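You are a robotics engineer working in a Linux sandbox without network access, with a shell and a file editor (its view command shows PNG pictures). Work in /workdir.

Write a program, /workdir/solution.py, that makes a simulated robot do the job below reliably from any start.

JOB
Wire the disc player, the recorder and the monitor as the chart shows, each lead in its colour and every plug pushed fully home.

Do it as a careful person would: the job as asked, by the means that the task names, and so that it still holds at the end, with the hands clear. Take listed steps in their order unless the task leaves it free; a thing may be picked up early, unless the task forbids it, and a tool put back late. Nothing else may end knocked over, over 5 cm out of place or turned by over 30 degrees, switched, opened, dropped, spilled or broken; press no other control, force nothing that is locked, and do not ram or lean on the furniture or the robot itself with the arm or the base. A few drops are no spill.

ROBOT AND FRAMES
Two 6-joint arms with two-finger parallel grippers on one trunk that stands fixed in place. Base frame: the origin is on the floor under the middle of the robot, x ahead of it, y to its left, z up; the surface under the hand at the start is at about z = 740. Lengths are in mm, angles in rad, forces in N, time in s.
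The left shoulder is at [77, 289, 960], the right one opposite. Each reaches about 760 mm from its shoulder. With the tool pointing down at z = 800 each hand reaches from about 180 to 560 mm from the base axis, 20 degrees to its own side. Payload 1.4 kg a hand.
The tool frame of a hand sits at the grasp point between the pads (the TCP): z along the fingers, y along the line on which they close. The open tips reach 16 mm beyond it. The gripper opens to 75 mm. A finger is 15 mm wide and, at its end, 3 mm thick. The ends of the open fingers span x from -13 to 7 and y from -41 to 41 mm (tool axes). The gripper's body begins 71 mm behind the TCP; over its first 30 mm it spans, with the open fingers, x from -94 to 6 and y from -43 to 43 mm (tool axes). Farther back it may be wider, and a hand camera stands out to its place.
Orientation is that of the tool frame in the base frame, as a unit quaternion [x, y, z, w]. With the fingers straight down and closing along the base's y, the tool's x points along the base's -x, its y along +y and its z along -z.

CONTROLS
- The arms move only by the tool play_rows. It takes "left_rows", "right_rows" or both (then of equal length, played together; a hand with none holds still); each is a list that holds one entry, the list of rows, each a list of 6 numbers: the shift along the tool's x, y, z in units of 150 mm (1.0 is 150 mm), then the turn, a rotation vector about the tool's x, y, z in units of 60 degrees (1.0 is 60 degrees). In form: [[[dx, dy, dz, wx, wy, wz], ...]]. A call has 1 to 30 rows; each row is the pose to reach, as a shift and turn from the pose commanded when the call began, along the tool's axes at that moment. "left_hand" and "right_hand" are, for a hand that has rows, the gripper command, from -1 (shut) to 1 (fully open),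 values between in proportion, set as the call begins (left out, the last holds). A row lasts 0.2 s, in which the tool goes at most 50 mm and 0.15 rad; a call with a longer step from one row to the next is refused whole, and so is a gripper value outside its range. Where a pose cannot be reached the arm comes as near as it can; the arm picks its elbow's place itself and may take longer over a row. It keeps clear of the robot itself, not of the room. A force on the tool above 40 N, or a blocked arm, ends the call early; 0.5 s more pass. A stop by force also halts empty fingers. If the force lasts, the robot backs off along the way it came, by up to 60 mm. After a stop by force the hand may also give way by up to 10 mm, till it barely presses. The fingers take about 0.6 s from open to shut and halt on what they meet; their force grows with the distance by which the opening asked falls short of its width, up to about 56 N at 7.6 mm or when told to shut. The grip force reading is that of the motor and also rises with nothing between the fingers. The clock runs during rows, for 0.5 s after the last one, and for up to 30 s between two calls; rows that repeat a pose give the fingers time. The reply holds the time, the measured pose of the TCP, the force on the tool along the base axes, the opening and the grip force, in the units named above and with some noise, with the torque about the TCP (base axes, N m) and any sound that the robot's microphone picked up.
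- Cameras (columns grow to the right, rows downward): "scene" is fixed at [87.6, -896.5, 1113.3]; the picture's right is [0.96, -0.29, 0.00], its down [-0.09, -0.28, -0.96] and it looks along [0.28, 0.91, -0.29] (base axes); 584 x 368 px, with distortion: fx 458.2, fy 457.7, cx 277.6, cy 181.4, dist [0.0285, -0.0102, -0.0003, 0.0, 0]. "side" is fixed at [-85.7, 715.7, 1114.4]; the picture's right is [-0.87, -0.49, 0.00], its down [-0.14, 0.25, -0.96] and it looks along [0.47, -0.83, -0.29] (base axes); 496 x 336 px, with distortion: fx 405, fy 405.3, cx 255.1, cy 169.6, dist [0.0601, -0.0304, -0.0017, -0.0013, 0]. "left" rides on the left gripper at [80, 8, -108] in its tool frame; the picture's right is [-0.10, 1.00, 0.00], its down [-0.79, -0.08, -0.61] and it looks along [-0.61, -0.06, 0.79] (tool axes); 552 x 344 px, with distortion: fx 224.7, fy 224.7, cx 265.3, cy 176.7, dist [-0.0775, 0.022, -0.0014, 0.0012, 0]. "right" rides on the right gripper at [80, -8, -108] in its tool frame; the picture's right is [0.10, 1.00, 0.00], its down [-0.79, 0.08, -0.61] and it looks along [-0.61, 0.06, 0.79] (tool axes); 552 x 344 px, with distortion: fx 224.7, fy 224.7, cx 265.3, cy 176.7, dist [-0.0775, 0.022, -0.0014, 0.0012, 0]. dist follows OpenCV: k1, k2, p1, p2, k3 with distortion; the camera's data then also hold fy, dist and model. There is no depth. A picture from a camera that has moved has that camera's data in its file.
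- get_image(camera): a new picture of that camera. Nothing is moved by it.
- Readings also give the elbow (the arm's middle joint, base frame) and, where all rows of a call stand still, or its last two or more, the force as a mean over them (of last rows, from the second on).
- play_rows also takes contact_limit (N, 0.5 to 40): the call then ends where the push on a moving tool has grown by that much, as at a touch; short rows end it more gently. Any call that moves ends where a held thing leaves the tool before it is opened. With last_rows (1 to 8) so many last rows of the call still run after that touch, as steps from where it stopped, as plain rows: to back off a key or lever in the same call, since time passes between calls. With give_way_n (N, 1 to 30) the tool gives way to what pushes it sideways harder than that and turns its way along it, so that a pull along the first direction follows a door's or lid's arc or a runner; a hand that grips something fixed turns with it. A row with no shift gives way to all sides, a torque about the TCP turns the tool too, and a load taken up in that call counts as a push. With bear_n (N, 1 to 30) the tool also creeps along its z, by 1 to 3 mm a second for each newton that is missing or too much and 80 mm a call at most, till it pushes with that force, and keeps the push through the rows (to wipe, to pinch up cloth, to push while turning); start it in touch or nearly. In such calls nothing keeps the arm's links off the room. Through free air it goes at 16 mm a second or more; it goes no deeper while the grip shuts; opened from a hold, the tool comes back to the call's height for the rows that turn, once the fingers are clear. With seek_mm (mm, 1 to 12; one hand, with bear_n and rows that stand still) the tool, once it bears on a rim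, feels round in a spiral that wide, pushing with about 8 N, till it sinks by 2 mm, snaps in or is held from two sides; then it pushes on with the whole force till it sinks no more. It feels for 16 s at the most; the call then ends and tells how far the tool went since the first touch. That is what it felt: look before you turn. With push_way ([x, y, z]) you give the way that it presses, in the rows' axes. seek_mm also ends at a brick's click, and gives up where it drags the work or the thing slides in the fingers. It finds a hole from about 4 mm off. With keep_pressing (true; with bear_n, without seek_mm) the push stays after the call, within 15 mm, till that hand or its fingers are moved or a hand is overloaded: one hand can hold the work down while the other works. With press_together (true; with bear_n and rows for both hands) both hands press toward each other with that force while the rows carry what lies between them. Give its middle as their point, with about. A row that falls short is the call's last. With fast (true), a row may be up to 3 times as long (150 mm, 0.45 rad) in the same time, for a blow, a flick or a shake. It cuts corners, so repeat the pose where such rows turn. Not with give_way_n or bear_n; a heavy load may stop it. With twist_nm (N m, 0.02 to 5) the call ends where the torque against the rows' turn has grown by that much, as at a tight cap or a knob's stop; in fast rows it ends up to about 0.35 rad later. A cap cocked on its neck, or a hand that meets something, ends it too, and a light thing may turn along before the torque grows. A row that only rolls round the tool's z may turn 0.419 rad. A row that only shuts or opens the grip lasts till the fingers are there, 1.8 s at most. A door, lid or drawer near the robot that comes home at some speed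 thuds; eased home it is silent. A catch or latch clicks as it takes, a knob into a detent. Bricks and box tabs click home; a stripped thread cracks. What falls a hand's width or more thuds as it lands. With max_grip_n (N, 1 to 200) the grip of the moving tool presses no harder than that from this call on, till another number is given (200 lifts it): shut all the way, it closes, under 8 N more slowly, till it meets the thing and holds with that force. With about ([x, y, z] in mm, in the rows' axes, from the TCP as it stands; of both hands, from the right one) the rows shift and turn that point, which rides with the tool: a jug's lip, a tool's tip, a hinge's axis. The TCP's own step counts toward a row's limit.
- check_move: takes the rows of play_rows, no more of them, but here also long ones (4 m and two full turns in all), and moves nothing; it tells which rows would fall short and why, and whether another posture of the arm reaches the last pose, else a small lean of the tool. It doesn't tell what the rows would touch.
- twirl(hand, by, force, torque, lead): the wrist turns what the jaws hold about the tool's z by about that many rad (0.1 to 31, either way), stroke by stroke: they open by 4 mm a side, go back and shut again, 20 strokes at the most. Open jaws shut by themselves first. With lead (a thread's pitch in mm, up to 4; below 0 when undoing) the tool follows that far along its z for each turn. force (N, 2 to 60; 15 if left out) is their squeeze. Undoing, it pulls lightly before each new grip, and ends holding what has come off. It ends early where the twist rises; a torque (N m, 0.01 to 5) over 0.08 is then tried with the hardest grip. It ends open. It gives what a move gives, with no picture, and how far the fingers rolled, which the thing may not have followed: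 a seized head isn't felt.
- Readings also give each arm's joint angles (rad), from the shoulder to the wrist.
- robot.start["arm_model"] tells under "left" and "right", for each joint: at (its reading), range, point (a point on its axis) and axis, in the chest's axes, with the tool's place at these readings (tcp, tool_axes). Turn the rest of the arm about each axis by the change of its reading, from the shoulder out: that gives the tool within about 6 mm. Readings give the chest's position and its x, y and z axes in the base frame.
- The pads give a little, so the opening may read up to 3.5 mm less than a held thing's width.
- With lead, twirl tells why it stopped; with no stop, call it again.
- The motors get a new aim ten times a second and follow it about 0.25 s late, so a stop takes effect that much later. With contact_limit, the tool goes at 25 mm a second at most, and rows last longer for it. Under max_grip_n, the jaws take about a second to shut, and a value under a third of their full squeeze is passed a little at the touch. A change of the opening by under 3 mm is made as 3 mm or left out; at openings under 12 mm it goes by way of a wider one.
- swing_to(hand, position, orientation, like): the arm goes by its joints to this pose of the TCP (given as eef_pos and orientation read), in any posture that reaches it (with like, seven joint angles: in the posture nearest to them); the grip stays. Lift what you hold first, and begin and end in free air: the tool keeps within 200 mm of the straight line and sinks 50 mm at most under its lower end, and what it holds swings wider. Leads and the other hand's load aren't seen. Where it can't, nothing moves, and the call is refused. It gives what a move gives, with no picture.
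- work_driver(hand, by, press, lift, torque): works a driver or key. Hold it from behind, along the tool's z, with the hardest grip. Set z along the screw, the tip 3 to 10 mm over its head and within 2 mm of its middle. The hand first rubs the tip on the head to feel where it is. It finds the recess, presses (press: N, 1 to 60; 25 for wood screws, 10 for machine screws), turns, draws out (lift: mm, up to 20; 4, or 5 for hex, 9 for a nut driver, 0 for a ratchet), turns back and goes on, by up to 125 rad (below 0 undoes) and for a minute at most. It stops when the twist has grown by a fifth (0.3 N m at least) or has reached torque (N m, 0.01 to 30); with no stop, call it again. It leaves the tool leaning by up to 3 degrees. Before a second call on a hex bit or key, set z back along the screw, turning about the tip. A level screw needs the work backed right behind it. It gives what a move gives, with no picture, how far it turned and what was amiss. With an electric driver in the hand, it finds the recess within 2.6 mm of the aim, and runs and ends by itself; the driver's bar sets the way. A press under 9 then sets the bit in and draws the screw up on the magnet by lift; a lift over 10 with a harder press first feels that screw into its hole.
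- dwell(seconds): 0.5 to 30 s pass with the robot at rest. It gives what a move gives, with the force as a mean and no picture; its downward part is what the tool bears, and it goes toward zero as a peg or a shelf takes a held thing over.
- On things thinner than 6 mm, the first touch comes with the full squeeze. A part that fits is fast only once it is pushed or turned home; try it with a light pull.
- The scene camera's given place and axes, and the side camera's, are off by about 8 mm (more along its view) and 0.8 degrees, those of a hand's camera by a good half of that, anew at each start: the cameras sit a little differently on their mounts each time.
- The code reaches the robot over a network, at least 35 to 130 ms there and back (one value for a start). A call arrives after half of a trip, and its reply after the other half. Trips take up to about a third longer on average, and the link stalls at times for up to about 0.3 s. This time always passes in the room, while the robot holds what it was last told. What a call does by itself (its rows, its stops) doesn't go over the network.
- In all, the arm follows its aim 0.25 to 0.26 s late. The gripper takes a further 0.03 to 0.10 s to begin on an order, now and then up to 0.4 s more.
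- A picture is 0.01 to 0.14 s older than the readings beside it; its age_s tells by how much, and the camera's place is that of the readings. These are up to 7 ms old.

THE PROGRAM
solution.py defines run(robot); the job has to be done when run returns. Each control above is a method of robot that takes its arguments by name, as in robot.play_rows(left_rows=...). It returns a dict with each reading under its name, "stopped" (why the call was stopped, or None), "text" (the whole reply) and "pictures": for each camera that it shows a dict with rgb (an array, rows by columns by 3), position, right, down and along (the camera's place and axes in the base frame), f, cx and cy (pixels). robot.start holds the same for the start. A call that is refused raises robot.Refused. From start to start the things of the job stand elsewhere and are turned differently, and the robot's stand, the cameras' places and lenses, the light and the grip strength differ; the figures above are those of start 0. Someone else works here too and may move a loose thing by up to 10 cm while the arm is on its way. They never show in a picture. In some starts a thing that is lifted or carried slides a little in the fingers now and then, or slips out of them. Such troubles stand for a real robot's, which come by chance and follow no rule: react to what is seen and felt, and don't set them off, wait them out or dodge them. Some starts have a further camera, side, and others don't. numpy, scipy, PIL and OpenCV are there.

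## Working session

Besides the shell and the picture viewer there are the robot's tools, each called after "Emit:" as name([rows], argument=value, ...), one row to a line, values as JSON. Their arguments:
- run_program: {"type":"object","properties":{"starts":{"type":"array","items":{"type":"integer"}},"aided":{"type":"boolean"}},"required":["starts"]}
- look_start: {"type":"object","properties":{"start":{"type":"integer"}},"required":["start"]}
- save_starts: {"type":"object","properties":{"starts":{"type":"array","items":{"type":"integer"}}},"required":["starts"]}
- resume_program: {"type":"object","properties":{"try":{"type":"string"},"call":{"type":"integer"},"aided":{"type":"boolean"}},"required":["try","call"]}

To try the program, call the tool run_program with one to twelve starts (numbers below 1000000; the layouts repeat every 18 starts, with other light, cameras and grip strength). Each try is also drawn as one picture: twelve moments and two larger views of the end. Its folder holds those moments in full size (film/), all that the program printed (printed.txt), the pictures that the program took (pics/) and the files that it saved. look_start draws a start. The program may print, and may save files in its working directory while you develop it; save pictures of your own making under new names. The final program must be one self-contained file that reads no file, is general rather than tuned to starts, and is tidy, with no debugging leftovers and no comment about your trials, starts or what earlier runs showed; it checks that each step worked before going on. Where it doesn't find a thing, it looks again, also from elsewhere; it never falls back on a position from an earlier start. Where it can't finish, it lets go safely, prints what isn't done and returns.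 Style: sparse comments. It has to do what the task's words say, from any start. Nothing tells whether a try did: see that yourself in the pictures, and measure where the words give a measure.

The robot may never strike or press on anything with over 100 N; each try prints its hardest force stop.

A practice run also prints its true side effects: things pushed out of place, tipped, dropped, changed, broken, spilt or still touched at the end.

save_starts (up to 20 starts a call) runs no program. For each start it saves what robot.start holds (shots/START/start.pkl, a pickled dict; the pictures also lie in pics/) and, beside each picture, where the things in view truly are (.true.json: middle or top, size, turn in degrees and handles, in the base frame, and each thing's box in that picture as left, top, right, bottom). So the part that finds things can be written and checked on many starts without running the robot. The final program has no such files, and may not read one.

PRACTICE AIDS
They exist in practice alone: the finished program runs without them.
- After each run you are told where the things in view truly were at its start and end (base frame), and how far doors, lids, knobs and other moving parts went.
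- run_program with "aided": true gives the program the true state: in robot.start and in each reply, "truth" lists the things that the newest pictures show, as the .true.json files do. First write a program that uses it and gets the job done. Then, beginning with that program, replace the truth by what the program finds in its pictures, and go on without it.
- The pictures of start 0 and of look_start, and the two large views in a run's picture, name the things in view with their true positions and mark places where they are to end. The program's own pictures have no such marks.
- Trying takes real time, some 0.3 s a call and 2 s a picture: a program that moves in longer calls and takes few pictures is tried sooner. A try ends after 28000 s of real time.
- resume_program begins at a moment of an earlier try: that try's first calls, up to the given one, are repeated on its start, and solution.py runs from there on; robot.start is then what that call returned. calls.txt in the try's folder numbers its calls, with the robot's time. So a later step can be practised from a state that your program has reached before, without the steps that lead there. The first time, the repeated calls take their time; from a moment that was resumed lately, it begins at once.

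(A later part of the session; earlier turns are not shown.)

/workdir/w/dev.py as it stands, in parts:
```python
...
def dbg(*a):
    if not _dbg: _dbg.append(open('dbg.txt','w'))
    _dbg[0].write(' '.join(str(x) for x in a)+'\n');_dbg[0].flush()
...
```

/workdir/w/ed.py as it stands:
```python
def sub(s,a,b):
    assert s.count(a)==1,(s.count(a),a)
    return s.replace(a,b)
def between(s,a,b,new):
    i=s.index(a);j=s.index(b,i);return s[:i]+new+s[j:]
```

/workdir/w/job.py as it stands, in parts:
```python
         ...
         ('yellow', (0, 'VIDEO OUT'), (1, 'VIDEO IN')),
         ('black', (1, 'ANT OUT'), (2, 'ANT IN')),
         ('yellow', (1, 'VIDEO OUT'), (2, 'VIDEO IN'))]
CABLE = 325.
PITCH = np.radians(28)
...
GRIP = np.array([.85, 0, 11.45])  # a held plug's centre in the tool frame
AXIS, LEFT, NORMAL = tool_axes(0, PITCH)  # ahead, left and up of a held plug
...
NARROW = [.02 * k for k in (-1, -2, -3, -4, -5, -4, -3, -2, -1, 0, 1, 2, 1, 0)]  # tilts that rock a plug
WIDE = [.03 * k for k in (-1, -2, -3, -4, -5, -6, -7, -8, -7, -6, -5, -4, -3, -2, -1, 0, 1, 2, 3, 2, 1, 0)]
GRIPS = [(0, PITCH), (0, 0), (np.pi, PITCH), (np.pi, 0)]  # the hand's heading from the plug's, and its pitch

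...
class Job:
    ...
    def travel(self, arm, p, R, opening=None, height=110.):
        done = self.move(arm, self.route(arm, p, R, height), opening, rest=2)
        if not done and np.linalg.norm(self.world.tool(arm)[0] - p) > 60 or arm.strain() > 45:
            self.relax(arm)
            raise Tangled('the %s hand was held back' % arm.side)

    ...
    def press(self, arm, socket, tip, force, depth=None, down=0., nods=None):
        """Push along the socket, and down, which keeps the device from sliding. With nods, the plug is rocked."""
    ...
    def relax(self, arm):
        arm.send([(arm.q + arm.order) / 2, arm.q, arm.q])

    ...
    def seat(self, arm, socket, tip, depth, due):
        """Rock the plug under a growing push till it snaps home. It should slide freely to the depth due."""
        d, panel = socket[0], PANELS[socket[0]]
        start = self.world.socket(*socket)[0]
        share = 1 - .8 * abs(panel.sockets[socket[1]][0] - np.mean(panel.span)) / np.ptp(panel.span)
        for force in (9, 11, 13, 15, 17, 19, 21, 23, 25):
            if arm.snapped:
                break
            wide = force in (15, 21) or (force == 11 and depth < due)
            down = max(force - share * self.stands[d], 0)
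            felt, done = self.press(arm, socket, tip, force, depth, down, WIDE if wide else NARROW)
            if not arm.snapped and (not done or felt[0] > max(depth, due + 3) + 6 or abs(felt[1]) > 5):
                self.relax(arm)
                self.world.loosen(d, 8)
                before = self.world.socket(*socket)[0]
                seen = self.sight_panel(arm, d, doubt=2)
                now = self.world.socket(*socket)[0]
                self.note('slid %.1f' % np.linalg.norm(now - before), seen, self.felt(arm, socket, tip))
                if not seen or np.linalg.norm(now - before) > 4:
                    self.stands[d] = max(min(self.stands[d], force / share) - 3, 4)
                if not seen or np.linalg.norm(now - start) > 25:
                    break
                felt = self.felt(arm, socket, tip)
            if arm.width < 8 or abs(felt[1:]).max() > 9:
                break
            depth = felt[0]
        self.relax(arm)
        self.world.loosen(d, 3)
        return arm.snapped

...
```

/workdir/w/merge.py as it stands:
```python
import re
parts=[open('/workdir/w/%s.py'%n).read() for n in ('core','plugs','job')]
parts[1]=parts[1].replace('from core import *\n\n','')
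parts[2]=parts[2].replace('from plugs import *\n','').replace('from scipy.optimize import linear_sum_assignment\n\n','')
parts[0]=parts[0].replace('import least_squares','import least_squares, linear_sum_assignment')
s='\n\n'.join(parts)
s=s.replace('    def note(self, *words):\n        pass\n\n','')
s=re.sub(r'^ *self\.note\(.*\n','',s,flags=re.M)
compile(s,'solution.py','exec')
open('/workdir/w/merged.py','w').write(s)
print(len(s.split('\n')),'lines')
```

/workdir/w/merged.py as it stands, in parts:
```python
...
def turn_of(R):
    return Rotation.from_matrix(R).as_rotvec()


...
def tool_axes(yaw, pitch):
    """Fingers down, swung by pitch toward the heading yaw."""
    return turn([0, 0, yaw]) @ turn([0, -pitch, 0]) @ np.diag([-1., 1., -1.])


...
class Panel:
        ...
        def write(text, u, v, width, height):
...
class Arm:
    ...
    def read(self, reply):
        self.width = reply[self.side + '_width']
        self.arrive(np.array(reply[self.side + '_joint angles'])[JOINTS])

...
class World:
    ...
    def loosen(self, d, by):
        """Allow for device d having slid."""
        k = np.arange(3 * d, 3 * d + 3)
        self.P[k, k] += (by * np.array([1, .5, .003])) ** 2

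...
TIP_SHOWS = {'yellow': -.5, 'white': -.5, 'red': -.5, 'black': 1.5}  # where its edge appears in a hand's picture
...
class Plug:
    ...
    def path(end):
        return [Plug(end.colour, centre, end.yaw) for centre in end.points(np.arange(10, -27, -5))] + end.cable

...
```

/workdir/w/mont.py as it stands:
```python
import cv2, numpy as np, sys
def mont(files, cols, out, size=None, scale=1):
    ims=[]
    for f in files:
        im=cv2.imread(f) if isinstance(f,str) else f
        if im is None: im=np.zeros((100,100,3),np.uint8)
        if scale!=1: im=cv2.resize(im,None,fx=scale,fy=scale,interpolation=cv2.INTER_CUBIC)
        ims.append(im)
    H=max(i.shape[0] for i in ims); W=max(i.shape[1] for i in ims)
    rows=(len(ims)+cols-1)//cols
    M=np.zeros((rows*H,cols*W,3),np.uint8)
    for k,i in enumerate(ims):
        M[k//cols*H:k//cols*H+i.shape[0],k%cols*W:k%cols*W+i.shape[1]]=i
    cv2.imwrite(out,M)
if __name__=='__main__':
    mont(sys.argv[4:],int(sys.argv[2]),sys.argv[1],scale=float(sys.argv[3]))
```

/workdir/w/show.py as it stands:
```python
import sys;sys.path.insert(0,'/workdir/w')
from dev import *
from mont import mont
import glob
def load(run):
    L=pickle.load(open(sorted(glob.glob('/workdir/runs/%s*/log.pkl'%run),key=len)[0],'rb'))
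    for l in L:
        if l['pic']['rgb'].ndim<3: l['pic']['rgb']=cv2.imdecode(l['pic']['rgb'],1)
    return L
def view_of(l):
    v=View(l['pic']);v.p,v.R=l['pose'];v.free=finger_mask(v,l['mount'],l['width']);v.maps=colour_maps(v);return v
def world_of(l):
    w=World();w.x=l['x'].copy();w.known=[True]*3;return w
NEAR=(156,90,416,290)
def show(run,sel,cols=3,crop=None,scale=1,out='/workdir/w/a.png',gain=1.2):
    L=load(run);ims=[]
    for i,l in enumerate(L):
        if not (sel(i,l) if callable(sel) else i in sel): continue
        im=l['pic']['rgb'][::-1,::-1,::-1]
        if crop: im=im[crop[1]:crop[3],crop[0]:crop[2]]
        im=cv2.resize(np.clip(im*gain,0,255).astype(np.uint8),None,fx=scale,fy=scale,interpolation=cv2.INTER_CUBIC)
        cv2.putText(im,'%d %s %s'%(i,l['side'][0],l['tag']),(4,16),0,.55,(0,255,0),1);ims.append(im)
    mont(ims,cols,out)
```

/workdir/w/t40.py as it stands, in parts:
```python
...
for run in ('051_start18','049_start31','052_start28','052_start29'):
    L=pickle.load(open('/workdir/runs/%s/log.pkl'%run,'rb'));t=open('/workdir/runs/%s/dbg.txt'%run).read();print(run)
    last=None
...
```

```bash
cd /workdir/w; python3 depth.py 049 050 051 052; cat > t41.py <<'EOF'
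from show import *
for d in sorted(glob.glob('/workdir/runs/049*')+glob.glob('/workdir/runs/05[0-2]_*')):
    L=pickle.load(open(d+'/log.pkl','rb'));tr=[]
    for i,l in enumerate(L):
        if l['tag'] not in('let_go','scan'): continue
        for t in l['truth'] or []:
            if t['name'].endswith('plug') and abs(t['centre'][2]-785)<3:
                c=np.array(t['centre']);m=[k for k in tr if k[0]==t['name'] and abs(k[1][-1][1][1]-c[1])<15]
                if m:
                    if m[0][1][-1][1][0]!=c[0]: m[0][1].append((i,c))
                else: tr.append((t['name'],[(i,c)]))
    print(d.split('/')[-1],'; '.join('%s%d: '%(n[0],s[0][1][1])+' '.join('%d@%d'%(c[0],i) for i,c in s) for n,s in tr if np.ptp([c[0] for _,c in s])>1))
EOF
python3 t41.py | cut -c1-420
```

```text
049_start20 [[0, 0, 0], [0, 0, 0, 0, -2], [-1, 1]]
049_start24 [[0, 0, 0], [0, 0, 1, 0, -2], [-1, 1]]
049_start31 plugs in: 8
049_start32 [[0, 0, 0], [0, 0, 0, 0, -2], [0, 0]]
050_start35 [[0, 0, 0], [0, 1, -1, 0, -4], [-1, 1]]
050_start43 [[0, 0, 1], [0, 0, 0, 0, 0], [-1, 1]]
050_start49 plugs in: 9
050_start50 [[0, 0, 0], [0, 0, 0, 0, -3], [-1, 1]]
051_start18 [[0, 0, -1], [-1, 0, 0, 0, 0], [-1, 1]]
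051_start19 [[0, 0, 0], [0, 0, 0, 0, -3], [-1, 1]]
051_start21 [[0, 0, 0], [0, 0, -1, 0, -3], [-1, 1]]
051_start22 [[1, -1, 0], [0, 0, 0, 0, -3], [-1, 1]]
051_start23 [[0, -1, 0], [0, 0, 0, 0, -2], [-1, 1]]
051_start67 [[1, 0, 0], [0, 0, 0, 0, -2], [-1, 1]]
052_start26 [[0, 0, 0], [0, 0, 0, 0, -1], [-1, 1]]
052_start27 [[-1, 0, 0], [1, 0, -1, 0, -2], [-1, 1]]
052_start28 [[1, 0, -1], [0, 0, 0, 0, -3], [-1, 1]]
052_start29 [[1, 0, -1], [-1, 0, 0, 0, -2], [-1, 1]]
052_start30 [[0, 0, 0], [0, 0, 0, 0, -2], [-1, 1]]
052_start33 [[0, 0, 0], [0, -1, 0, 0, -2], [0, 0]]
052_start34 [[0, 0, 0], [0, 0, 0, 0, -3], [-1, 1]]
052_start38 [[0, 0, 0], [0, 0, -1, 0, -3], [-2, 2]]
049_start20 
049_start24 
049_start31 
049_start32 
050_start35 
050_start43 w302: 484@32 489@141; y342: 481@84 485@141
050_start49 w348: 496@18 511@38 529@52; r140: 486@59 488@122; y11: 486@85 489@122
050_start50 
051_start18 
051_start19 
051_start21 
051_start22 
051_start23 
051_start67 
052_start26 b-125: 534@72 533@109 535@135
052_start27 y220: 536@39 548@56
052_start28 w130: 536@27 551@54 552@76
052_start29 y70: 536@39 543@116 542@130; w30: 536@53 544@116; r-10: 536@77 545@116; b-225: 534@93 550@116
052_start30 
052_start33 
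052_start34 
052_start38 w130: 536@77 538@94
```

```bash
cd /workdir/w; cat > t42.py <<'EOF'
from show import *
import re
for run,socks in (('050_start43',("1, 'VIDEO OUT'","1, 'ANT OUT'")),('051_start18',("1, 'VIDEO OUT'","1, 'ANT OUT'")),('049_start32',("2, 'VIDEO IN'","2, 'ANT IN'")),('052_start33',("2, 'VIDEO IN'","2, 'ANT IN'")),('052_start26',("1, 'VIDEO OUT'","1, 'ANT OUT'"))):
    d='/workdir/runs/'+run;L=pickle.load(open(d+'/log.pkl','rb'));t=open(d+'/dbg.txt').read().split('\n');T=[]
    for l in L[::-1][:5]:
        for x in l['truth'] or []:
            if x['name'].endswith('plug') and all(np.linalg.norm(np.subtract(x['centre'],o['centre']))>8 for o in T): T.append(x)
    print(run,[(x['name'][0],int(x['centre'][0]),int(x['centre'][1]),int(x['yaw'])) for x in sorted(T,key=lambda x:-x['centre'][1])][3:])
    for s in socks:
        for i,l in enumerate(t):
            if 'RESULT' in l and s in l: print('   ',s,[re.sub(r' +',' ',x.split('push')[1]) for x in t[i-7:i] if 'push' in x][-3:])
EOF
python3 t42.py | cut -c1-260; grep -h "push.*SNAP" /workdir/runs/05[0-2]*/dbg.txt | sed 's/.*push \([0-9]*\) .*/\1/' | sort -n | uniq -c
```

```text
050_start43 [('y', 486, 170, -90), ('w', 486, 130, -90), ('r', 486, 90, -90), ('y', 485, -40, -89), ('b', 484, -125, -90), ('b', 489, -224, -105), ('y', 480, -265, -106)]
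    1, 'VIDEO OUT' [' 9 0 -0.10 [ 8.3 -0.6 -0.1] ', ' 11 0 -0.10 [ 9.2 -0.5 0. ] ', ' 13 1.0 -0.10 [11.5 -0.2 -0.3] SNAP']
    1, 'ANT OUT' [' 9 0 -0.10 [ 0.7 -0.9 -0. ] ', ' 11 0 -0.24 [ 4.3 -0.5 1.6] ', ' 13 1.0 -0.10 [ 6.1 -0.8 1.4] SNAP']
051_start18 [('y', 496, 105, -86), ('w', 500, 65, -86), ('r', 503, 25, -86), ('y', 511, -105, -85), ('b', 516, -190, -86), ('b', 496, -281, -92), ('y', 497, -323, -93)]
    1, 'VIDEO OUT' [' 11 0 -0.10 [ 8.4 2.3 -2.5] ', ' 13 0 -0.10 [ 7.2 1.3 -3.7] ', ' 15 0.22950819672131217 -0.24 [ 36.3 -11.6 3.6] SNAP']
    1, 'ANT OUT' [' 9 0 -0.10 [ 1.2 0.3 -1. ] ', ' 11 0 -0.24 [6.5 1.5 1.3] SNAP']
049_start32 [('y', 496, 221, -89), ('w', 496, 181, -89), ('r', 497, 141, -89), ('y', 499, 10, -88), ('b', 498, -74, -89), ('b', 534, -176, -86), ('y', 536, -217, -90)]
    2, 'VIDEO IN' [' 7 0.0 0.00 [6.6 1.2 0.4] ', ' 9 0 -0.10 [9.5 1.3 1.4] ', ' 11 0 -0.10 [13.5 1.1 1.4] SNAP']
    2, 'ANT IN' [' 9 0 -0.10 [ 3.6 -0.3 0.7] ', ' 11 0 -0.10 [ 3.5 -0.2 0.2] ', ' 13 0 -0.10 [7.8 0.6 0.7] SNAP']
052_start33 [('y', 536, 220, -90), ('w', 535, 180, -90), ('r', 536, 140, -90), ('y', 536, 10, -89), ('b', 534, -75, -90), ('b', 562, -177, -93), ('y', 560, -218, -94)]
    2, 'VIDEO IN' [' 3 0.0 0.00 [ 3. 0.7 -1.6] ', ' 7 0.0 0.00 [ 7.2 0.2 -1.7] ', ' 9 0 -0.10 [11.6 0.7 -1.2] SNAP']
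    2, 'ANT IN' [' 9 0 -0.10 [4.1 1.6 0.3] ', ' 11 0 -0.10 [5.9 1.8 0.8] ', ' 13 0 -0.10 [ 7.5 1.4 -0.3] SNAP']
052_start26 [('y', 536, 169, -90), ('w', 536, 129, -90), ('r', 536, 89, -90), ('y', 536, -41, -90), ('b', 535, -126, -89), ('b', 572, -220, -108), ('y', 561, -260, -110)]
    1, 'VIDEO OUT' [' 9 0 -0.10 [ 8.4 0.3 -2.3] ', ' 11 0 -0.10 [ 9.8 0.4 -2. ] ', ' 13 0 -0.10 [12.7 0.7 -2. ] SNAP']
    1, 'ANT OUT' [' 9 0 -0.10 [ 0.9 -0.4 0.2] ', ' 11 0 -0.24 [3. 0.1 0.9] ', ' 13 1.3879781420765038 -0.10 [ 5.2 0.6 -0.3] SNAP']
     42 9
     96 11
     65 13
     12 15
```

```bash
cd /workdir/runs/054_start108; ls pics/*.png | sed 's/pics.//;s/.png//' | tr '\n' ' ' | cut -c1-900; echo; awk 'NR>478{printf "%s:%s%.1f ", $1, substr($4,1,1), $2-p} {p=$2}' calls.txt; cat pics/$(ls pics | grep json | tail -30 | head -1) | cut -c1-500
```

```text
000_left 000_right 000_scene 000_side 004_left 007_left 010_left 013_right 016_right 018_right 021_right 024_right 027_right 032_left 035_left 038_left 041_left 044_left 047_left 056_left 058_left 061_left 072_left 075_left 089_left 092_left 095_left 105_left 108_left 110_left 133_right 135_right 139_right 150_right 152_right 154_right 174_right 177_right 181_right 190_right 192_right 194_right 204_right 206_right 228_left 230_left 233_left 245_left 248_left 250_left 261_left 263_left 279_left 281_left 284_left 290_left 293_left 295_left 308_right 311_left 314_left 328_left 330_left 332_left 348_left 350_left 355_left 360_left 373_left 375_left 379_left 390_left 392_left 394_left 408_right 410_right 414_right 424_right 433_right 435_right 439_right 449_right 451_right 453_right 472_right 474_right 477_right 485_right 487_right 489_right 506_right 508_right 511_right 525_right 527_right 5

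479:p0.9 480:p1.0 481:p1.6 482:p0.9 483:p1.0 484:p1.4 485:p1.5 486:p1.6 487:g0.0 488:p1.5 489:g0.1 490:p1.3 491:p1.5 492:p1.0 493:p1.2 494:p1.4 495:p4.0 496:p3.5 497:p3.3 498:p1.6 499:p1.2 500:p1.7 501:p1.2 502:p3.5 503:g0.1 504:p5.2 505:g0.0 506:p2.1 507:p1.2 508:g0.0 509:p1.4 510:p2.0 511:p1.2 512:p4.4 513:g0.0 514:p7.7 515:p1.2 516:p1.9 517:p1.4 518:p2.2 519:p1.7 520:p2.0 521:p1.2 522:p1.7 523:p1.2 524:p6.6 525:g0.0 526:p5.6 527:g0.0 528:p2.1 529:p1.7 530:p1.2 531:g0.0 532:p2.0 533:p1.4 534:p1.8 535:p1.5 536:p1.8 537:p1.7 538:p1.8 539:p1.8 540:p1.7 541:p1.2 542:g0.0 543:p2.7 544:g0.1 545:p1.5 546:g0.0 547:p1.3 548:p1.0 549:p1.5 550:p1.0 551:p1.2 552:p1.5 553:p3.8 554:p3.4 555:p3.4 556:p1.6 557:p1.1 558:p1.8 559:p1.1 560:p4.0 561:g0.1 562:p3.2 563:g0.1 564:p4.8 565:p5.4 566:g0.1 567:p3.6 568:g0.1 569:p3.2 570:g0.1 571:p2.5 {"position": [343.2, -284.7, 854.1], "right": [-0.0368, 0.9987, 0.0328], "down": [0.46, -0.0123, 0.8878], "along": [0.8871, 0.0479, -0.4591], "f": 224.7, "cx": 265.3, "cy": 176.7, "fy": 224.7, "dist": [-0.0775, 0.022, -0.0014, 0.0012, 0], "model": "radial", "age_s": 0.048}
```

```bash
cd /workdir/w; python3 - <<'EOF'
import glob,cv2,numpy as np
from mont import mont
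ims=[]
for f in sorted(glob.glob('/workdir/runs/054_start108/pics/*_right.png'))[-13:-1]:
    im=cv2.imread(f)[::-1,::-1][60:300,60:460]
    im=np.clip(im*1.3,0,255).astype(np.uint8).copy()
    cv2.putText(im,f.split('/')[-1][:3],(4,16),0,.6,(0,255,0),2);ims.append(im)
mont(ims,4,'a.png')
EOF
```

```text
(no output)
```

View /workdir/w/a.png

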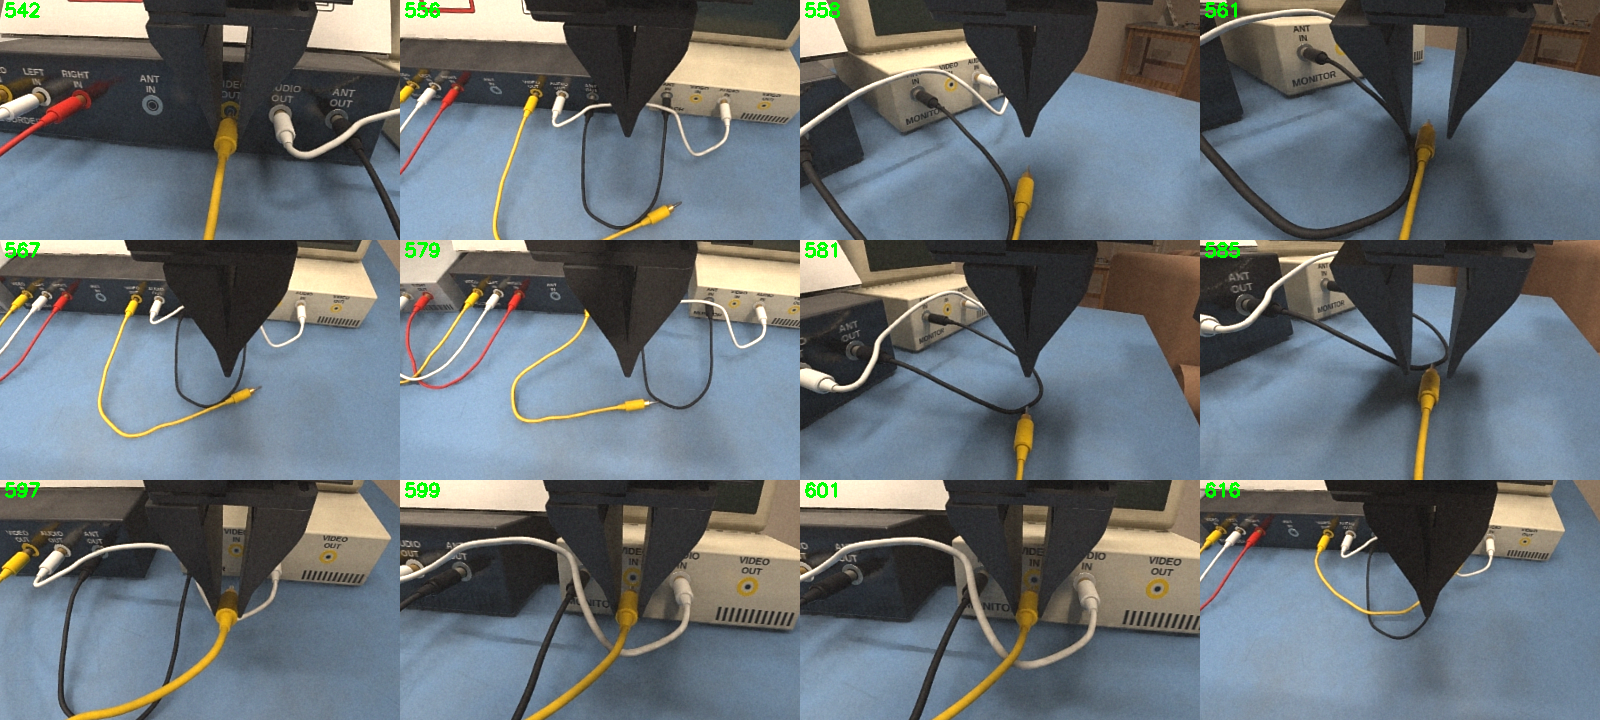

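```bash
cd /workdir; cat > solution.py <<'EOF'
import sys; sys.path.insert(0,'/workdir/w')
from dev import *
def run(robot):
    def show(tag,r):
        T=robot.get_image(camera='right').get('truth') or []
        dbg(tag,'snap' in r['text'],r['right_eef_pos'],[(t['name'][:3],t['centre'][:2],t['yaw'],t['tilt']) for t in T if 'plug' in t['name'] and -200<t['centre'][1]<60])
    show('start',robot.start)
    for amp in (.02,.04):
        rows=[[0,0,0,*((LEFT*amp*k+NORMAL*.03*(-1)**i*(i<8))*3/np.pi)] for i,k in enumerate((.5,1,.5,0,-.5,-1,-.5,0,0))]
        show(amp,robot.play_rows(right_rows=[[[float(x) for x in r] for r in rows]],about=(GRIP+AXIS*26).tolist()))
EOF
```

```text
(no output)
```

Emit:
resume_program(try="054_start108", call=497, aided=true)

```text
start 108: the program ran to its end; ended at 841 s after 5 calls; force stops 0; side effects: av yellow lead4 a is still touched; av recorder is still touched; picture: runs/058_start108/film.png
truly, at the start (base frame, mm): yellow lead middle [302.0, 311.0, 743.0]; yellow plug middle [411.0, 338.0, 746.0], turned -97.0 degrees; yellow plug middle [401.0, 259.0, 746.0], turned -97.0 degrees; white lead middle [298.0, -35.0, 744.0]; white plug middle [397.0, -16.0, 746.0], turned -108.0 degrees; white plug middle [394.0, -103.0, 746.0], turned -107.0 degrees; red lead middle [313.0, 193.0, 743.0]; red plug middle [421.0, 224.0, 746.0], turned -95.0 degrees; red plug middle [414.0, 144.0, 746.0], turned -95.0 degrees; black lead middle [336.0, -97.0, 743.0]; black plug middle [440.0, -71.0, 746.0], turned -98.0 degrees; black plug middle [429.0, -151.0, 746.0], turned -98.0 degrees; yellow lead middle [332.0, -415.0, 743.0]; yellow plug middle [437.0, -374.0, 746.0], turned -90.0 degrees; yellow plug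 middle [437.0, -454.0, 746.0], turned -90.0 degrees; white lead middle [283.0, -183.0, 743.0]
truly, at the end (base frame, mm): yellow lead middle [379.0, 197.0, 765.0]; yellow plug middle [463.0, 290.0, 785.0], turned -84.0 degrees; yellow plug middle [486.0, 120.0, 785.0], turned -90.0 degrees; white lead middle [383.0, 158.0, 768.0]; white plug middle [467.0, 251.0, 785.0], turned -84.0 degrees; white plug middle [485.0, 80.0, 785.0], turned -90.0 degrees; red lead middle [383.0, 120.0, 763.0]; red plug middle [471.0, 211.0, 785.0], turned -84.0 degrees; red plug middle [486.0, 40.0, 785.0], turned -90.0 degrees; black lead middle [395.0, -229.0, 763.0]; black plug middle [483.0, -175.0, 785.0], turned -90.0 degrees; black plug middle [496.0, -281.0, 784.0], turned -93.0 degrees; yellow lead middle [346.0, -138.0, 758.0]; yellow plug middle [483.0, -90.0, 786.0], turned -90.0 degrees; yellow plug middle [361.0, -281.0, 747.0], turned -149.0 degrees; white lead middle [452.0, -253.0, 799.0]
```

```bash
cd /workdir; cp w/solution_v7.py solution.py; cat runs/058_start108/dbg.txt | cut -c1-400
```

```text
start True [484.6, -94.5, 796.4] [('red', [486.0, 40.0], -90.0, 91), ('bla', [483.0, -175.0], -90.0, 91), ('yel', [483.0, -90.0], -90.0, 88)]
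0.02 False [484.6, -94.5, 796.4] [('red', [486.0, 40.0], -90.0, 91), ('bla', [483.0, -175.0], -90.0, 91), ('yel', [483.0, -90.0], -90.0, 88)]
0.04 False [484.4, -94.2, 796.6] [('red', [486.0, 40.0], -90.0, 91), ('bla', [483.0, -175.0], -90.0, 91), ('yel', [483.0, -90.0], -90.0, 88)]
```

```bash
cd /workdir; cat > solution.py <<'EOF'
import sys; sys.path.insert(0,'/workdir/w')
from dev import *
def run(robot):
    def show(tag,r):
        g=robot.get_image(camera='right');T=g.get('truth') or []
        dbg(tag,'snap' in r['text'],r['right_eef_pos'],r['right_wrist_force'],[(t['name'][:3],t['centre'],t['yaw'],t['tilt']) for t in T if 'plug' in t['name'] and -200<t['centre'][1]<60])
    show('start',robot.start)
    for push,nods in ((0,NARROW),(5,NARROW),(5,NARROW),(0,WIDE),(5,NARROW)):
        rows=[[*(AXIS*push/150),*((LEFT*k+NORMAL*.03*(-1)**i*(i<len(nods)))*3/np.pi)] for i,k in enumerate(nods+[0])]
        show((push,len(nods)),robot.play_rows(right_rows=[[[float(x) for x in r] for r in rows]],about=(GRIP+AXIS*26).tolist()))
EOF
```

```text
(no output)
```

Emit:
resume_program(try="054_start108", call=497, aided=true)

```text
start 108: the program ran to its end; ended at 855 s after 11 calls; force stops 0; side effects: av yellow lead4 a is still touched; av recorder is still touched; picture: runs/059_start108/film.png
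truly, at the start (base frame, mm): yellow lead middle [302.0, 311.0, 743.0]; yellow plug middle [411.0, 338.0, 746.0], turned -97.0 degrees; yellow plug middle [401.0, 259.0, 746.0], turned -97.0 degrees; white lead middle [298.0, -35.0, 744.0]; white plug middle [397.0, -16.0, 746.0], turned -108.0 degrees; white plug middle [394.0, -103.0, 746.0], turned -107.0 degrees; red lead middle [313.0, 193.0, 743.0]; red plug middle [421.0, 224.0, 746.0], turned -95.0 degrees; red plug middle [414.0, 144.0, 746.0], turned -95.0 degrees; black lead middle [336.0, -97.0, 743.0]; black plug middle [440.0, -71.0, 746.0], turned -98.0 degrees; black plug middle [429.0, -151.0, 746.0], turned -98.0 degrees; yellow lead middle [332.0, -415.0, 743.0]; yellow plug middle [437.0, -374.0, 746.0], turned -90.0 degrees; yellow plug middle [437.0, -454.0, 746.0], turned -90.0 degrees; white lead middle [283.0, -183.0, 743.0]
truly, at the end (base frame, mm): yellow lead middle [385.0, 189.0, 766.0]; yellow plug middle [463.0, 290.0, 785.0], turned -84.0 degrees; yellow plug middle [494.0, 111.0, 788.0], turned -88.0 degrees; white lead middle [390.0, 150.0, 769.0]; white plug middle [467.0, 251.0, 785.0], turned -84.0 degrees; white plug middle [494.0, 71.0, 788.0], turned -88.0 degrees; red lead middle [391.0, 112.0, 764.0]; red plug middle [471.0, 211.0, 785.0], turned -84.0 degrees; red plug middle [497.0, 31.0, 788.0], turned -88.0 degrees; black lead middle [404.0, -230.0, 765.0]; black plug middle [503.0, -184.0, 788.0], turned -88.0 degrees; black plug middle [496.0, -281.0, 784.0], turned -93.0 degrees; yellow lead middle [362.0, -136.0, 760.0]; yellow plug middle [500.0, -99.0, 789.0], turned -90.0 degrees; yellow plug middle [361.0, -280.0, 747.0], turned -159.0 degrees; white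 lead middle [462.0, -259.0, 803.0]
```

```bash
cd /workdir; cp w/solution_v7.py solution.py; cat runs/059_start108/dbg.txt | cut -c1-400
```

```text
start True [484.6, -94.5, 796.4] [-19.6, -2.6, -2.6] [('red', [486.0, 40.0, 785.0], -90.0, 91), ('bla', [483.0, -175.0, 785.0], -90.0, 91), ('yel', [483.0, -90.0, 786.0], -90.0, 88)]
(0, 14) False [484.6, -94.3, 796.3] [-12.6, 0.5, -2.0] [('red', [486.0, 40.0, 785.0], -90.0, 91), ('bla', [483.0, -175.0, 785.0], -90.0, 91), ('yel', [483.0, -90.0, 786.0], -90.0, 88)]
(5, 14) False [484.0, -94.4, 797.1] [-16.6, -0.9, -1.2] [('red', [486.0, 40.0, 785.0], -90.0, 91), ('bla', [483.0, -175.0, 785.0], -90.0, 91), ('yel', [482.0, -90.0, 786.0], -90.0, 87)]
(5, 14) False [485.0, -95.1, 797.8] [-14.5, 0.9, -0.9] [('red', [487.0, 39.0, 785.0], -90.0, 91), ('bla', [484.0, -176.0, 785.0], -90.0, 91), ('yel', [482.0, -91.0, 787.0], -90.0, 86)]
(0, 22) False [500.3, -102.2, 800.7] [-13.7, -1.3, -0.4] [('red', [496.0, 31.0, 788.0], -88.0, 90), ('bla', [502.0, -184.0, 788.0], -88.0, 90), ('yel', [499.0, -99.0, 789.0], -90.0, 86)]
(5, 14) False [500.8, -101.9, 800.1] [-17.9, -3.2, -4.6] [('red', [497.0, 31.0, 788.0], -88.0, 90), ('bla', [503.0, -184.0, 788.0], -88.0, 90), ('yel', [500.0, -99.0, 789.0], -90.0, 87)]
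```

```bash
cd /workdir; cat > solution.py <<'EOF'
import sys; sys.path.insert(0,'/workdir/w')
from dev import *
def run(robot):
    def show(tag,r):
        g=robot.get_image(camera='right');T=g.get('truth') or []
        dbg(tag,'snap' in r['text'],r['right_eef_pos'],r['right_wrist_force'],[(t['name'][:3],t['centre'],t['yaw'],t['tilt']) for t in T if 'plug' in t['name'] and -200<t['centre'][1]<60])
    show('start',robot.start)
    for down,nods in ((4,NARROW),(4,NARROW),(4,NARROW),(0,WIDE)):
        rows=[[*(-NORMAL*down/150),*((LEFT*k+NORMAL*.03*(-1)**i*(i<len(nods)))*3/np.pi)] for i,k in enumerate(nods+[0])]
        show((down,len(nods)),robot.play_rows(right_rows=[[[float(x) for x in r] for r in rows]],about=(GRIP+AXIS*26).tolist()))
EOF
```

```text
(no output)
```

Emit:
resume_program(try="054_start108", call=497, aided=true)

```text
start 108: the program ran to its end; ended at 852 s after 9 calls; force stops 0; side effects: av yellow lead4 a is still touched; picture: runs/060_start108/film.png
truly, at the start (base frame, mm): yellow lead middle [302.0, 311.0, 743.0]; yellow plug middle [411.0, 338.0, 746.0], turned -97.0 degrees; yellow plug middle [401.0, 259.0, 746.0], turned -97.0 degrees; white lead middle [298.0, -35.0, 744.0]; white plug middle [397.0, -16.0, 746.0], turned -108.0 degrees; white plug middle [394.0, -103.0, 746.0], turned -107.0 degrees; red lead middle [313.0, 193.0, 743.0]; red plug middle [421.0, 224.0, 746.0], turned -95.0 degrees; red plug middle [414.0, 144.0, 746.0], turned -95.0 degrees; black lead middle [336.0, -97.0, 743.0]; black plug middle [440.0, -71.0, 746.0], turned -98.0 degrees; black plug middle [429.0, -151.0, 746.0], turned -98.0 degrees; yellow lead middle [332.0, -415.0, 743.0]; yellow plug middle [437.0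, -374.0, 746.0], turned -90.0 degrees; yellow plug middle [437.0, -454.0, 746.0], turned -90.0 degrees; white lead middle [283.0, -183.0, 743.0]
truly, at the end (base frame, mm): yellow lead middle [385.0, 193.0, 765.0]; yellow plug middle [463.0, 290.0, 785.0], turned -84.0 degrees; yellow plug middle [496.0, 119.0, 785.0], turned -90.0 degrees; white lead middle [389.0, 155.0, 768.0]; white plug middle [467.0, 251.0, 785.0], turned -84.0 degrees; white plug middle [495.0, 79.0, 785.0], turned -90.0 degrees; red lead middle [389.0, 117.0, 763.0]; red plug middle [471.0, 211.0, 785.0], turned -84.0 degrees; red plug middle [497.0, 39.0, 785.0], turned -90.0 degrees; black lead middle [401.0, -228.0, 763.0]; black plug middle [496.0, -176.0, 785.0], turned -90.0 degrees; black plug middle [496.0, -281.0, 784.0], turned -93.0 degrees; yellow lead middle [357.0, -134.0, 757.0]; yellow plug middle [496.0, -90.0, 786.0], turned -91.0 degrees; yellow plug middle [362.0, -280.0, 747.0], turned -156.0 degrees; white lead middle [458.0, -254.0, 799.0]
```

```bash
cd /workdir; cp w/solution_v7.py solution.py; cat runs/060_start108/dbg.txt | cut -c1-400
```

```text
start True [484.6, -94.5, 796.4] [-19.6, -2.6, -2.6] [('red', [486.0, 40.0, 785.0], -90.0, 91), ('bla', [483.0, -175.0, 785.0], -90.0, 91), ('yel', [483.0, -90.0, 786.0], -90.0, 88)]
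(4, 14) False [484.6, -94.3, 796.2] [-14.6, -0.7, -0.1] [('red', [486.0, 40.0, 785.0], -90.0, 91), ('bla', [483.0, -175.0, 785.0], -90.0, 91), ('yel', [483.0, -90.0, 786.0], -90.0, 88)]
(4, 14) False [484.6, -94.2, 796.1] [-16.9, -0.9, 2.1] [('red', [486.0, 40.0, 785.0], -90.0, 91), ('bla', [483.0, -175.0, 785.0], -90.0, 91), ('yel', [483.0, -90.0, 786.0], -90.0, 88)]
(4, 14) False [484.3, -94.4, 795.6] [-18.5, -0.5, 3.4] [('red', [486.0, 40.0, 785.0], -90.0, 91), ('bla', [483.0, -175.0, 785.0], -90.0, 91), ('yel', [482.0, -90.0, 786.0], -90.0, 88)]
(0, 22) False [496.5, -94.3, 795.5] [-6.4, 2.9, 4.2] [('red', [497.0, 39.0, 785.0], -90.0, 90), ('bla', [496.0, -176.0, 785.0], -90.0, 91), ('yel', [496.0, -90.0, 786.0], -91.0, 88)]
```

```bash
cd /workdir; cat > solution.py <<'EOF'
import sys; sys.path.insert(0,'/workdir/w')
from dev import *
def run(robot):
    def show(tag,r):
        g=robot.get_image(camera='right');T=g.get('truth') or []
        dbg(tag,'snap' in r['text'],r['right_eef_pos'],r['right_wrist_force'],[(t['name'][:3],t['centre'],t['yaw'],t['tilt']) for t in T if 'plug' in t['name'] and -200<t['centre'][1]<60])
    show('start',robot.start)
    dbg(turn_of(tool_axes(0,PITCH).T@tool_axes(0,PITCH+.1))@LEFT)
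    for nods in ([-.02,-.04,-.06,-.06],[-.02,-.04,-.04],[-.02,-.04,-.04],[.03,.06,.09,.12,.14,.14],[.02,.04,.04],[-.02,-.04,-.04]):
        rows=[[0,0,0,*((LEFT*k+NORMAL*.03*(-1)**i*(i<len(nods)))*3/np.pi)] for i,k in enumerate(nods+nods[-1:])]
        show(nods[-1],robot.play_rows(right_rows=[[[float(x) for x in r] for r in rows]],about=(GRIP+AXIS*26).tolist()))
EOF
```

```text
(no output)
```

Emit:
resume_program(try="054_start108", call=497, aided=true)

```text
start 108: the program ran to its end; ended at 845 s after 13 calls; force stops 0; side effects: av yellow lead4 a is still touched; av recorder is still touched; picture: runs/061_start108/film.png
truly, at the start (base frame, mm): yellow lead middle [302.0, 311.0, 743.0]; yellow plug middle [411.0, 338.0, 746.0], turned -97.0 degrees; yellow plug middle [401.0, 259.0, 746.0], turned -97.0 degrees; white lead middle [298.0, -35.0, 744.0]; white plug middle [397.0, -16.0, 746.0], turned -108.0 degrees; white plug middle [394.0, -103.0, 746.0], turned -107.0 degrees; red lead middle [313.0, 193.0, 743.0]; red plug middle [421.0, 224.0, 746.0], turned -95.0 degrees; red plug middle [414.0, 144.0, 746.0], turned -95.0 degrees; black lead middle [336.0, -97.0, 743.0]; black plug middle [440.0, -71.0, 746.0], turned -98.0 degrees; black plug middle [429.0, -151.0, 746.0], turned -98.0 degrees; yellow lead middle [332.0, -415.0, 743.0]; yellow plug middle [437.0, -374.0, 746.0], turned -90.0 degrees; yellow plug middle [437.0, -454.0, 746.0], turned -90.0 degrees; white lead middle [283.0, -183.0, 743.0]
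truly, at the end (base frame, mm): yellow lead middle [380.0, 193.0, 765.0]; yellow plug middle [463.0, 290.0, 785.0], turned -84.0 degrees; yellow plug middle [487.0, 114.0, 785.0], turned -89.0 degrees; white lead middle [385.0, 154.0, 768.0]; white plug middle [467.0, 251.0, 785.0], turned -84.0 degrees; white plug middle [486.0, 74.0, 785.0], turned -89.0 degrees; red lead middle [386.0, 116.0, 763.0]; red plug middle [471.0, 211.0, 785.0], turned -84.0 degrees; red plug middle [489.0, 34.0, 785.0], turned -89.0 degrees; black lead middle [398.0, -231.0, 763.0]; black plug middle [490.0, -181.0, 785.0], turned -89.0 degrees; black plug middle [496.0, -281.0, 784.0], turned -93.0 degrees; yellow lead middle [350.0, -139.0, 758.0]; yellow plug middle [488.0, -96.0, 786.0], turned -90.0 degrees; yellow plug middle [361.0, -281.0, 747.0], turned -151.0 degrees; white lead middle [456.0, -256.0, 801.0]
```

```bash
cd /workdir; cp w/solution_v7.py solution.py; cat runs/061_start108/dbg.txt | cut -c1-400
```

```text
start True [484.6, -94.5, 796.4] [-19.6, -2.6, -2.6] [('red', [486.0, 40.0, 785.0], -90.0, 91), ('bla', [483.0, -175.0, 785.0], -90.0, 91), ('yel', [483.0, -90.0, 786.0], -90.0, 88)]
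-0.1
-0.06 False [485.1, -94.0, 795.3] [-9.0, 2.8, 4.7] [('red', [486.0, 40.0, 785.0], -90.0, 91), ('bla', [483.0, -175.0, 785.0], -90.0, 91), ('yel', [484.0, -90.0, 785.0], -90.0, 90)]
-0.04 False [486.2, -94.3, 793.6] [-10.2, 1.9, 5.0] [('red', [486.0, 40.0, 785.0], -90.0, 91), ('bla', [483.0, -175.0, 785.0], -90.0, 91), ('yel', [485.0, -90.0, 784.0], -90.0, 92)]
-0.04 False [485.9, -93.8, 792.7] [-10.8, 1.2, 6.4] [('red', [486.0, 40.0, 785.0], -90.0, 91), ('bla', [483.0, -175.0, 785.0], -90.0, 91), ('yel', [485.0, -90.0, 784.0], -90.0, 93)]
0.14 False [485.7, -94.4, 795.6] [-24.3, -4.1, -3.8] [('red', [486.0, 40.0, 785.0], -90.0, 91), ('bla', [483.0, -175.0, 785.0], -90.0, 91), ('yel', [484.0, -90.0, 786.0], -90.0, 88)]
0.04 False [489.9, -99.3, 797.8] [-25.4, -7.6, -6.6] [('red', [489.0, 34.0, 786.0], -89.0, 90), ('bla', [490.0, -181.0, 786.0], -89.0, 91), ('yel', [489.0, -96.0, 787.0], -90.0, 87)]
-0.04 False [489.7, -99.4, 796.8] [-13.3, -1.3, -2.9] [('red', [489.0, 34.0, 785.0], -89.0, 90), ('bla', [490.0, -181.0, 785.0], -89.0, 91), ('yel', [488.0, -96.0, 786.0], -90.0, 87)]
```

```bash
cd /workdir/w; cat > e10.py <<'EOF'
from ed import *
s=open('job.py').read()
s=between(s,'''            if arm.snapped:
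                break
            wide =''','''                self.relax(arm)
                self.world.loosen(d, 8)''','''            wide = force in (15, 21) or (force == 11 and depth < due)
            down = max(force - share * self.stands[d], 0)
            if not arm.snapped:
                felt, done = self.press(arm, socket, tip, force, depth, down, WIDE if wide else NARROW)
            if arm.snapped:  # end leaning back, as fingers on the panel's top edge would lever the plug out a little
                self.press(arm, socket, tip, force, depth, down, BACK)
                break
            if not done or felt[0] > max(depth, due + 3) + 6 or abs(felt[1]) > 5:
''')
s=sub(s,'''GRIPS = [''','''BACK = [-.02, -.04, -.06, -.08, -.08, -.08]
GRIPS = [''')
open('job.py','w').write(s)
EOF
python3 e10.py; grep -n "def seat" -A32 job.py; cat > t43.py <<'EOF'
from show import *
import re
R=[]
for d in sorted(glob.glob('/workdir/runs/05[0-2]_*')):
    for blk in open(d+'/dbg.txt').read().split('SNAP p')[1:]:
        if 'RESULT' not in blk: continue
        h=np.array(re.findall(r'held \[([^\]]*)\]',blk)[0].split(),float);e=float(re.findall(r'tip (-?[\d.]+)',blk)[-1]);col=re.findall(r'ENTER (\w+)',blk)[-1]
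        f=re.findall(r'push.*\[([^\]]*)\] SNAP',blk)
        if not f: continue
        f=float(f[0].split()[0]);a=AXIS@(h-GRIP);e-=TIP_SHOWS[col]
        R.append((col=='black',a,e,f))
R=np.array(R)
for b in (0,1):
    r=R[R[:,0]==b];print(b,len(r),'held ahead',np.percentile(r[:,1],[1,10,50,90,99]),'tip',np.percentile(r[:,2],[1,10,50,90,99]),'felt',np.percentile(r[:,3],[1,10,50,90,99]),'felt-held',np.percentile(r[:,3]-r[:,1],[1,10,50,90,99]))
EOF
python3 t43.py
```

```text
462:    def seat(self, arm, socket, tip, depth, due):
463-        """Rock the plug under a growing push till it snaps home. It should slide freely to the depth due."""
464-        d, panel = socket[0], PANELS[socket[0]]
465-        start = self.world.socket(*socket)[0]
466-        share = 1 - .8 * abs(panel.sockets[socket[1]][0] - np.mean(panel.span)) / np.ptp(panel.span)
467-        for force in (9, 11, 13, 15, 17, 19, 21, 23, 25):
468-            wide = force in (15, 21) or (force == 11 and depth < due)
469-            down = max(force - share * self.stands[d], 0)
470-            if not arm.snapped:
471-                felt, done = self.press(arm, socket, tip, force, depth, down, WIDE if wide else NARROW)
472-            if arm.snapped:  # end leaning back, as fingers on the panel's top edge would lever the plug out a little
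473-                self.press(arm, socket, tip, force, depth, down, BACK)
474-                break
475-            if not done or felt[0] > max(depth, due + 3) + 6 or abs(felt[1]) > 5:
476-                self.relax(arm)
477-                self.world.loosen(d, 8)
478-                before = self.world.socket(*socket)[0]
479-                seen = self.sight_panel(arm, d, doubt=2)
480-                now = self.world.socket(*socket)[0]
481-                self.note('slid %.1f' % np.linalg.norm(now - before), seen, self.felt(arm, socket, tip))
482-                if not seen or np.linalg.norm(now - before) > 4:
483-                    self.stands[d] = max(min(self.stands[d], force / share) - 3, 4)
484-                if not seen or np.linalg.norm(now - start) > 25:
485-                    break
486-                felt = self.felt(arm, socket, tip)
487-            if arm.width < 8 or abs(felt[1:]).max() > 9:
488-                break
489-            depth = felt[0]
490-        self.relax(arm)
491-        self.world.loosen(d, 3)
492-        return arm.snapped
493-
494-    def draw_out(self, arm, socket, tip):
0 179 held ahead [-5.2 -0.4  1.5  2.8  3.9] tip [-3.1 -1.   0.2  1.2  2.1] felt [10.4 11.6 12.9 14.3 23.6] felt-held [ 7.8  9.4 11.3 13.6 25.1]
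1 36 held ahead [-2.2 -0.1  1.   3.1  3.3] tip [-3.5 -2.   0.2  1.2  1.8] felt [ 3.9  5.   6.6  8.2 12.2] felt-held [ 2.3  3.2  5.4  8.6 10.4]
```

```bash
cd /workdir/w; python3 merge.py; awk 'length>124{print FILENAME":"FNR": "$0}' core.py plugs.py job.py | grep -v self.note
```

```text
1635 lines
core.py:345:         return np.array([.007, .002, .002, .013, .013, .012]) + np.array([0, .0019, .0026, .004, 0, 0]) * abs(self.weight(q))
core.py:581:         for shift in ((0, 0, 0), (15, -10, .08), (15, 10, -.08), (35, 0, 0), (-30, 0, 0), (0, 20, 0), (0, -20, 0), (60, 0, 0)):
plugs.py:28:     return {'yellow': (r + g) / 2 - b, 'red': r - (g + b) / 2, 'white': np.minimum(r, b), 'black': -np.maximum(r, b)}[colour]
plugs.py:99:         top = np.maximum(drop - .7 * drop.max(1, keepdims=True), 0) * (abs(np.arange(drop.shape[1]) - best[:, None]) <= 2 * k) + 1e-9
plugs.py:134:     outer = np.array([(s, t) for s in (-8, 0, 8) for t in (-10, 10)] + [(-30, -7), (-30, 7), (22, 0), (25, 0), (28, 0), (33, 0)])
plugs.py:231:     level = max(plug.view.sample(plug.points(np.arange(-32., -23)[None], np.arange(-3., 4)[:, None]), ridge)[0].max(0).mean(), 10)
job.py:199:             return (np.clip((34 - gaps) / 16, 0, 1).sum() + wraps + 1.5 * sum(crowding(p, self.points([b])) for p in a.plugs)
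job.py:275:         front, thick = np.interp(-z, -FINGER_FRONT[:, 2], FINGER_FRONT[:, 0]), np.interp(-z, *(FINGER_BACK * [0, 1, -1]).T[:0:-1])
job.py:575:             holds, cost = self.holds(spot), self.trouble(lead, spot, others) + 1.5 * np.linalg.norm(spot.centre - plug.centre)
job.py:581:                          + sum(10 * max(np.linalg.norm(p.centre - s) - 220, 0) for s in self.fixed(lead) for p in (place, result))
```

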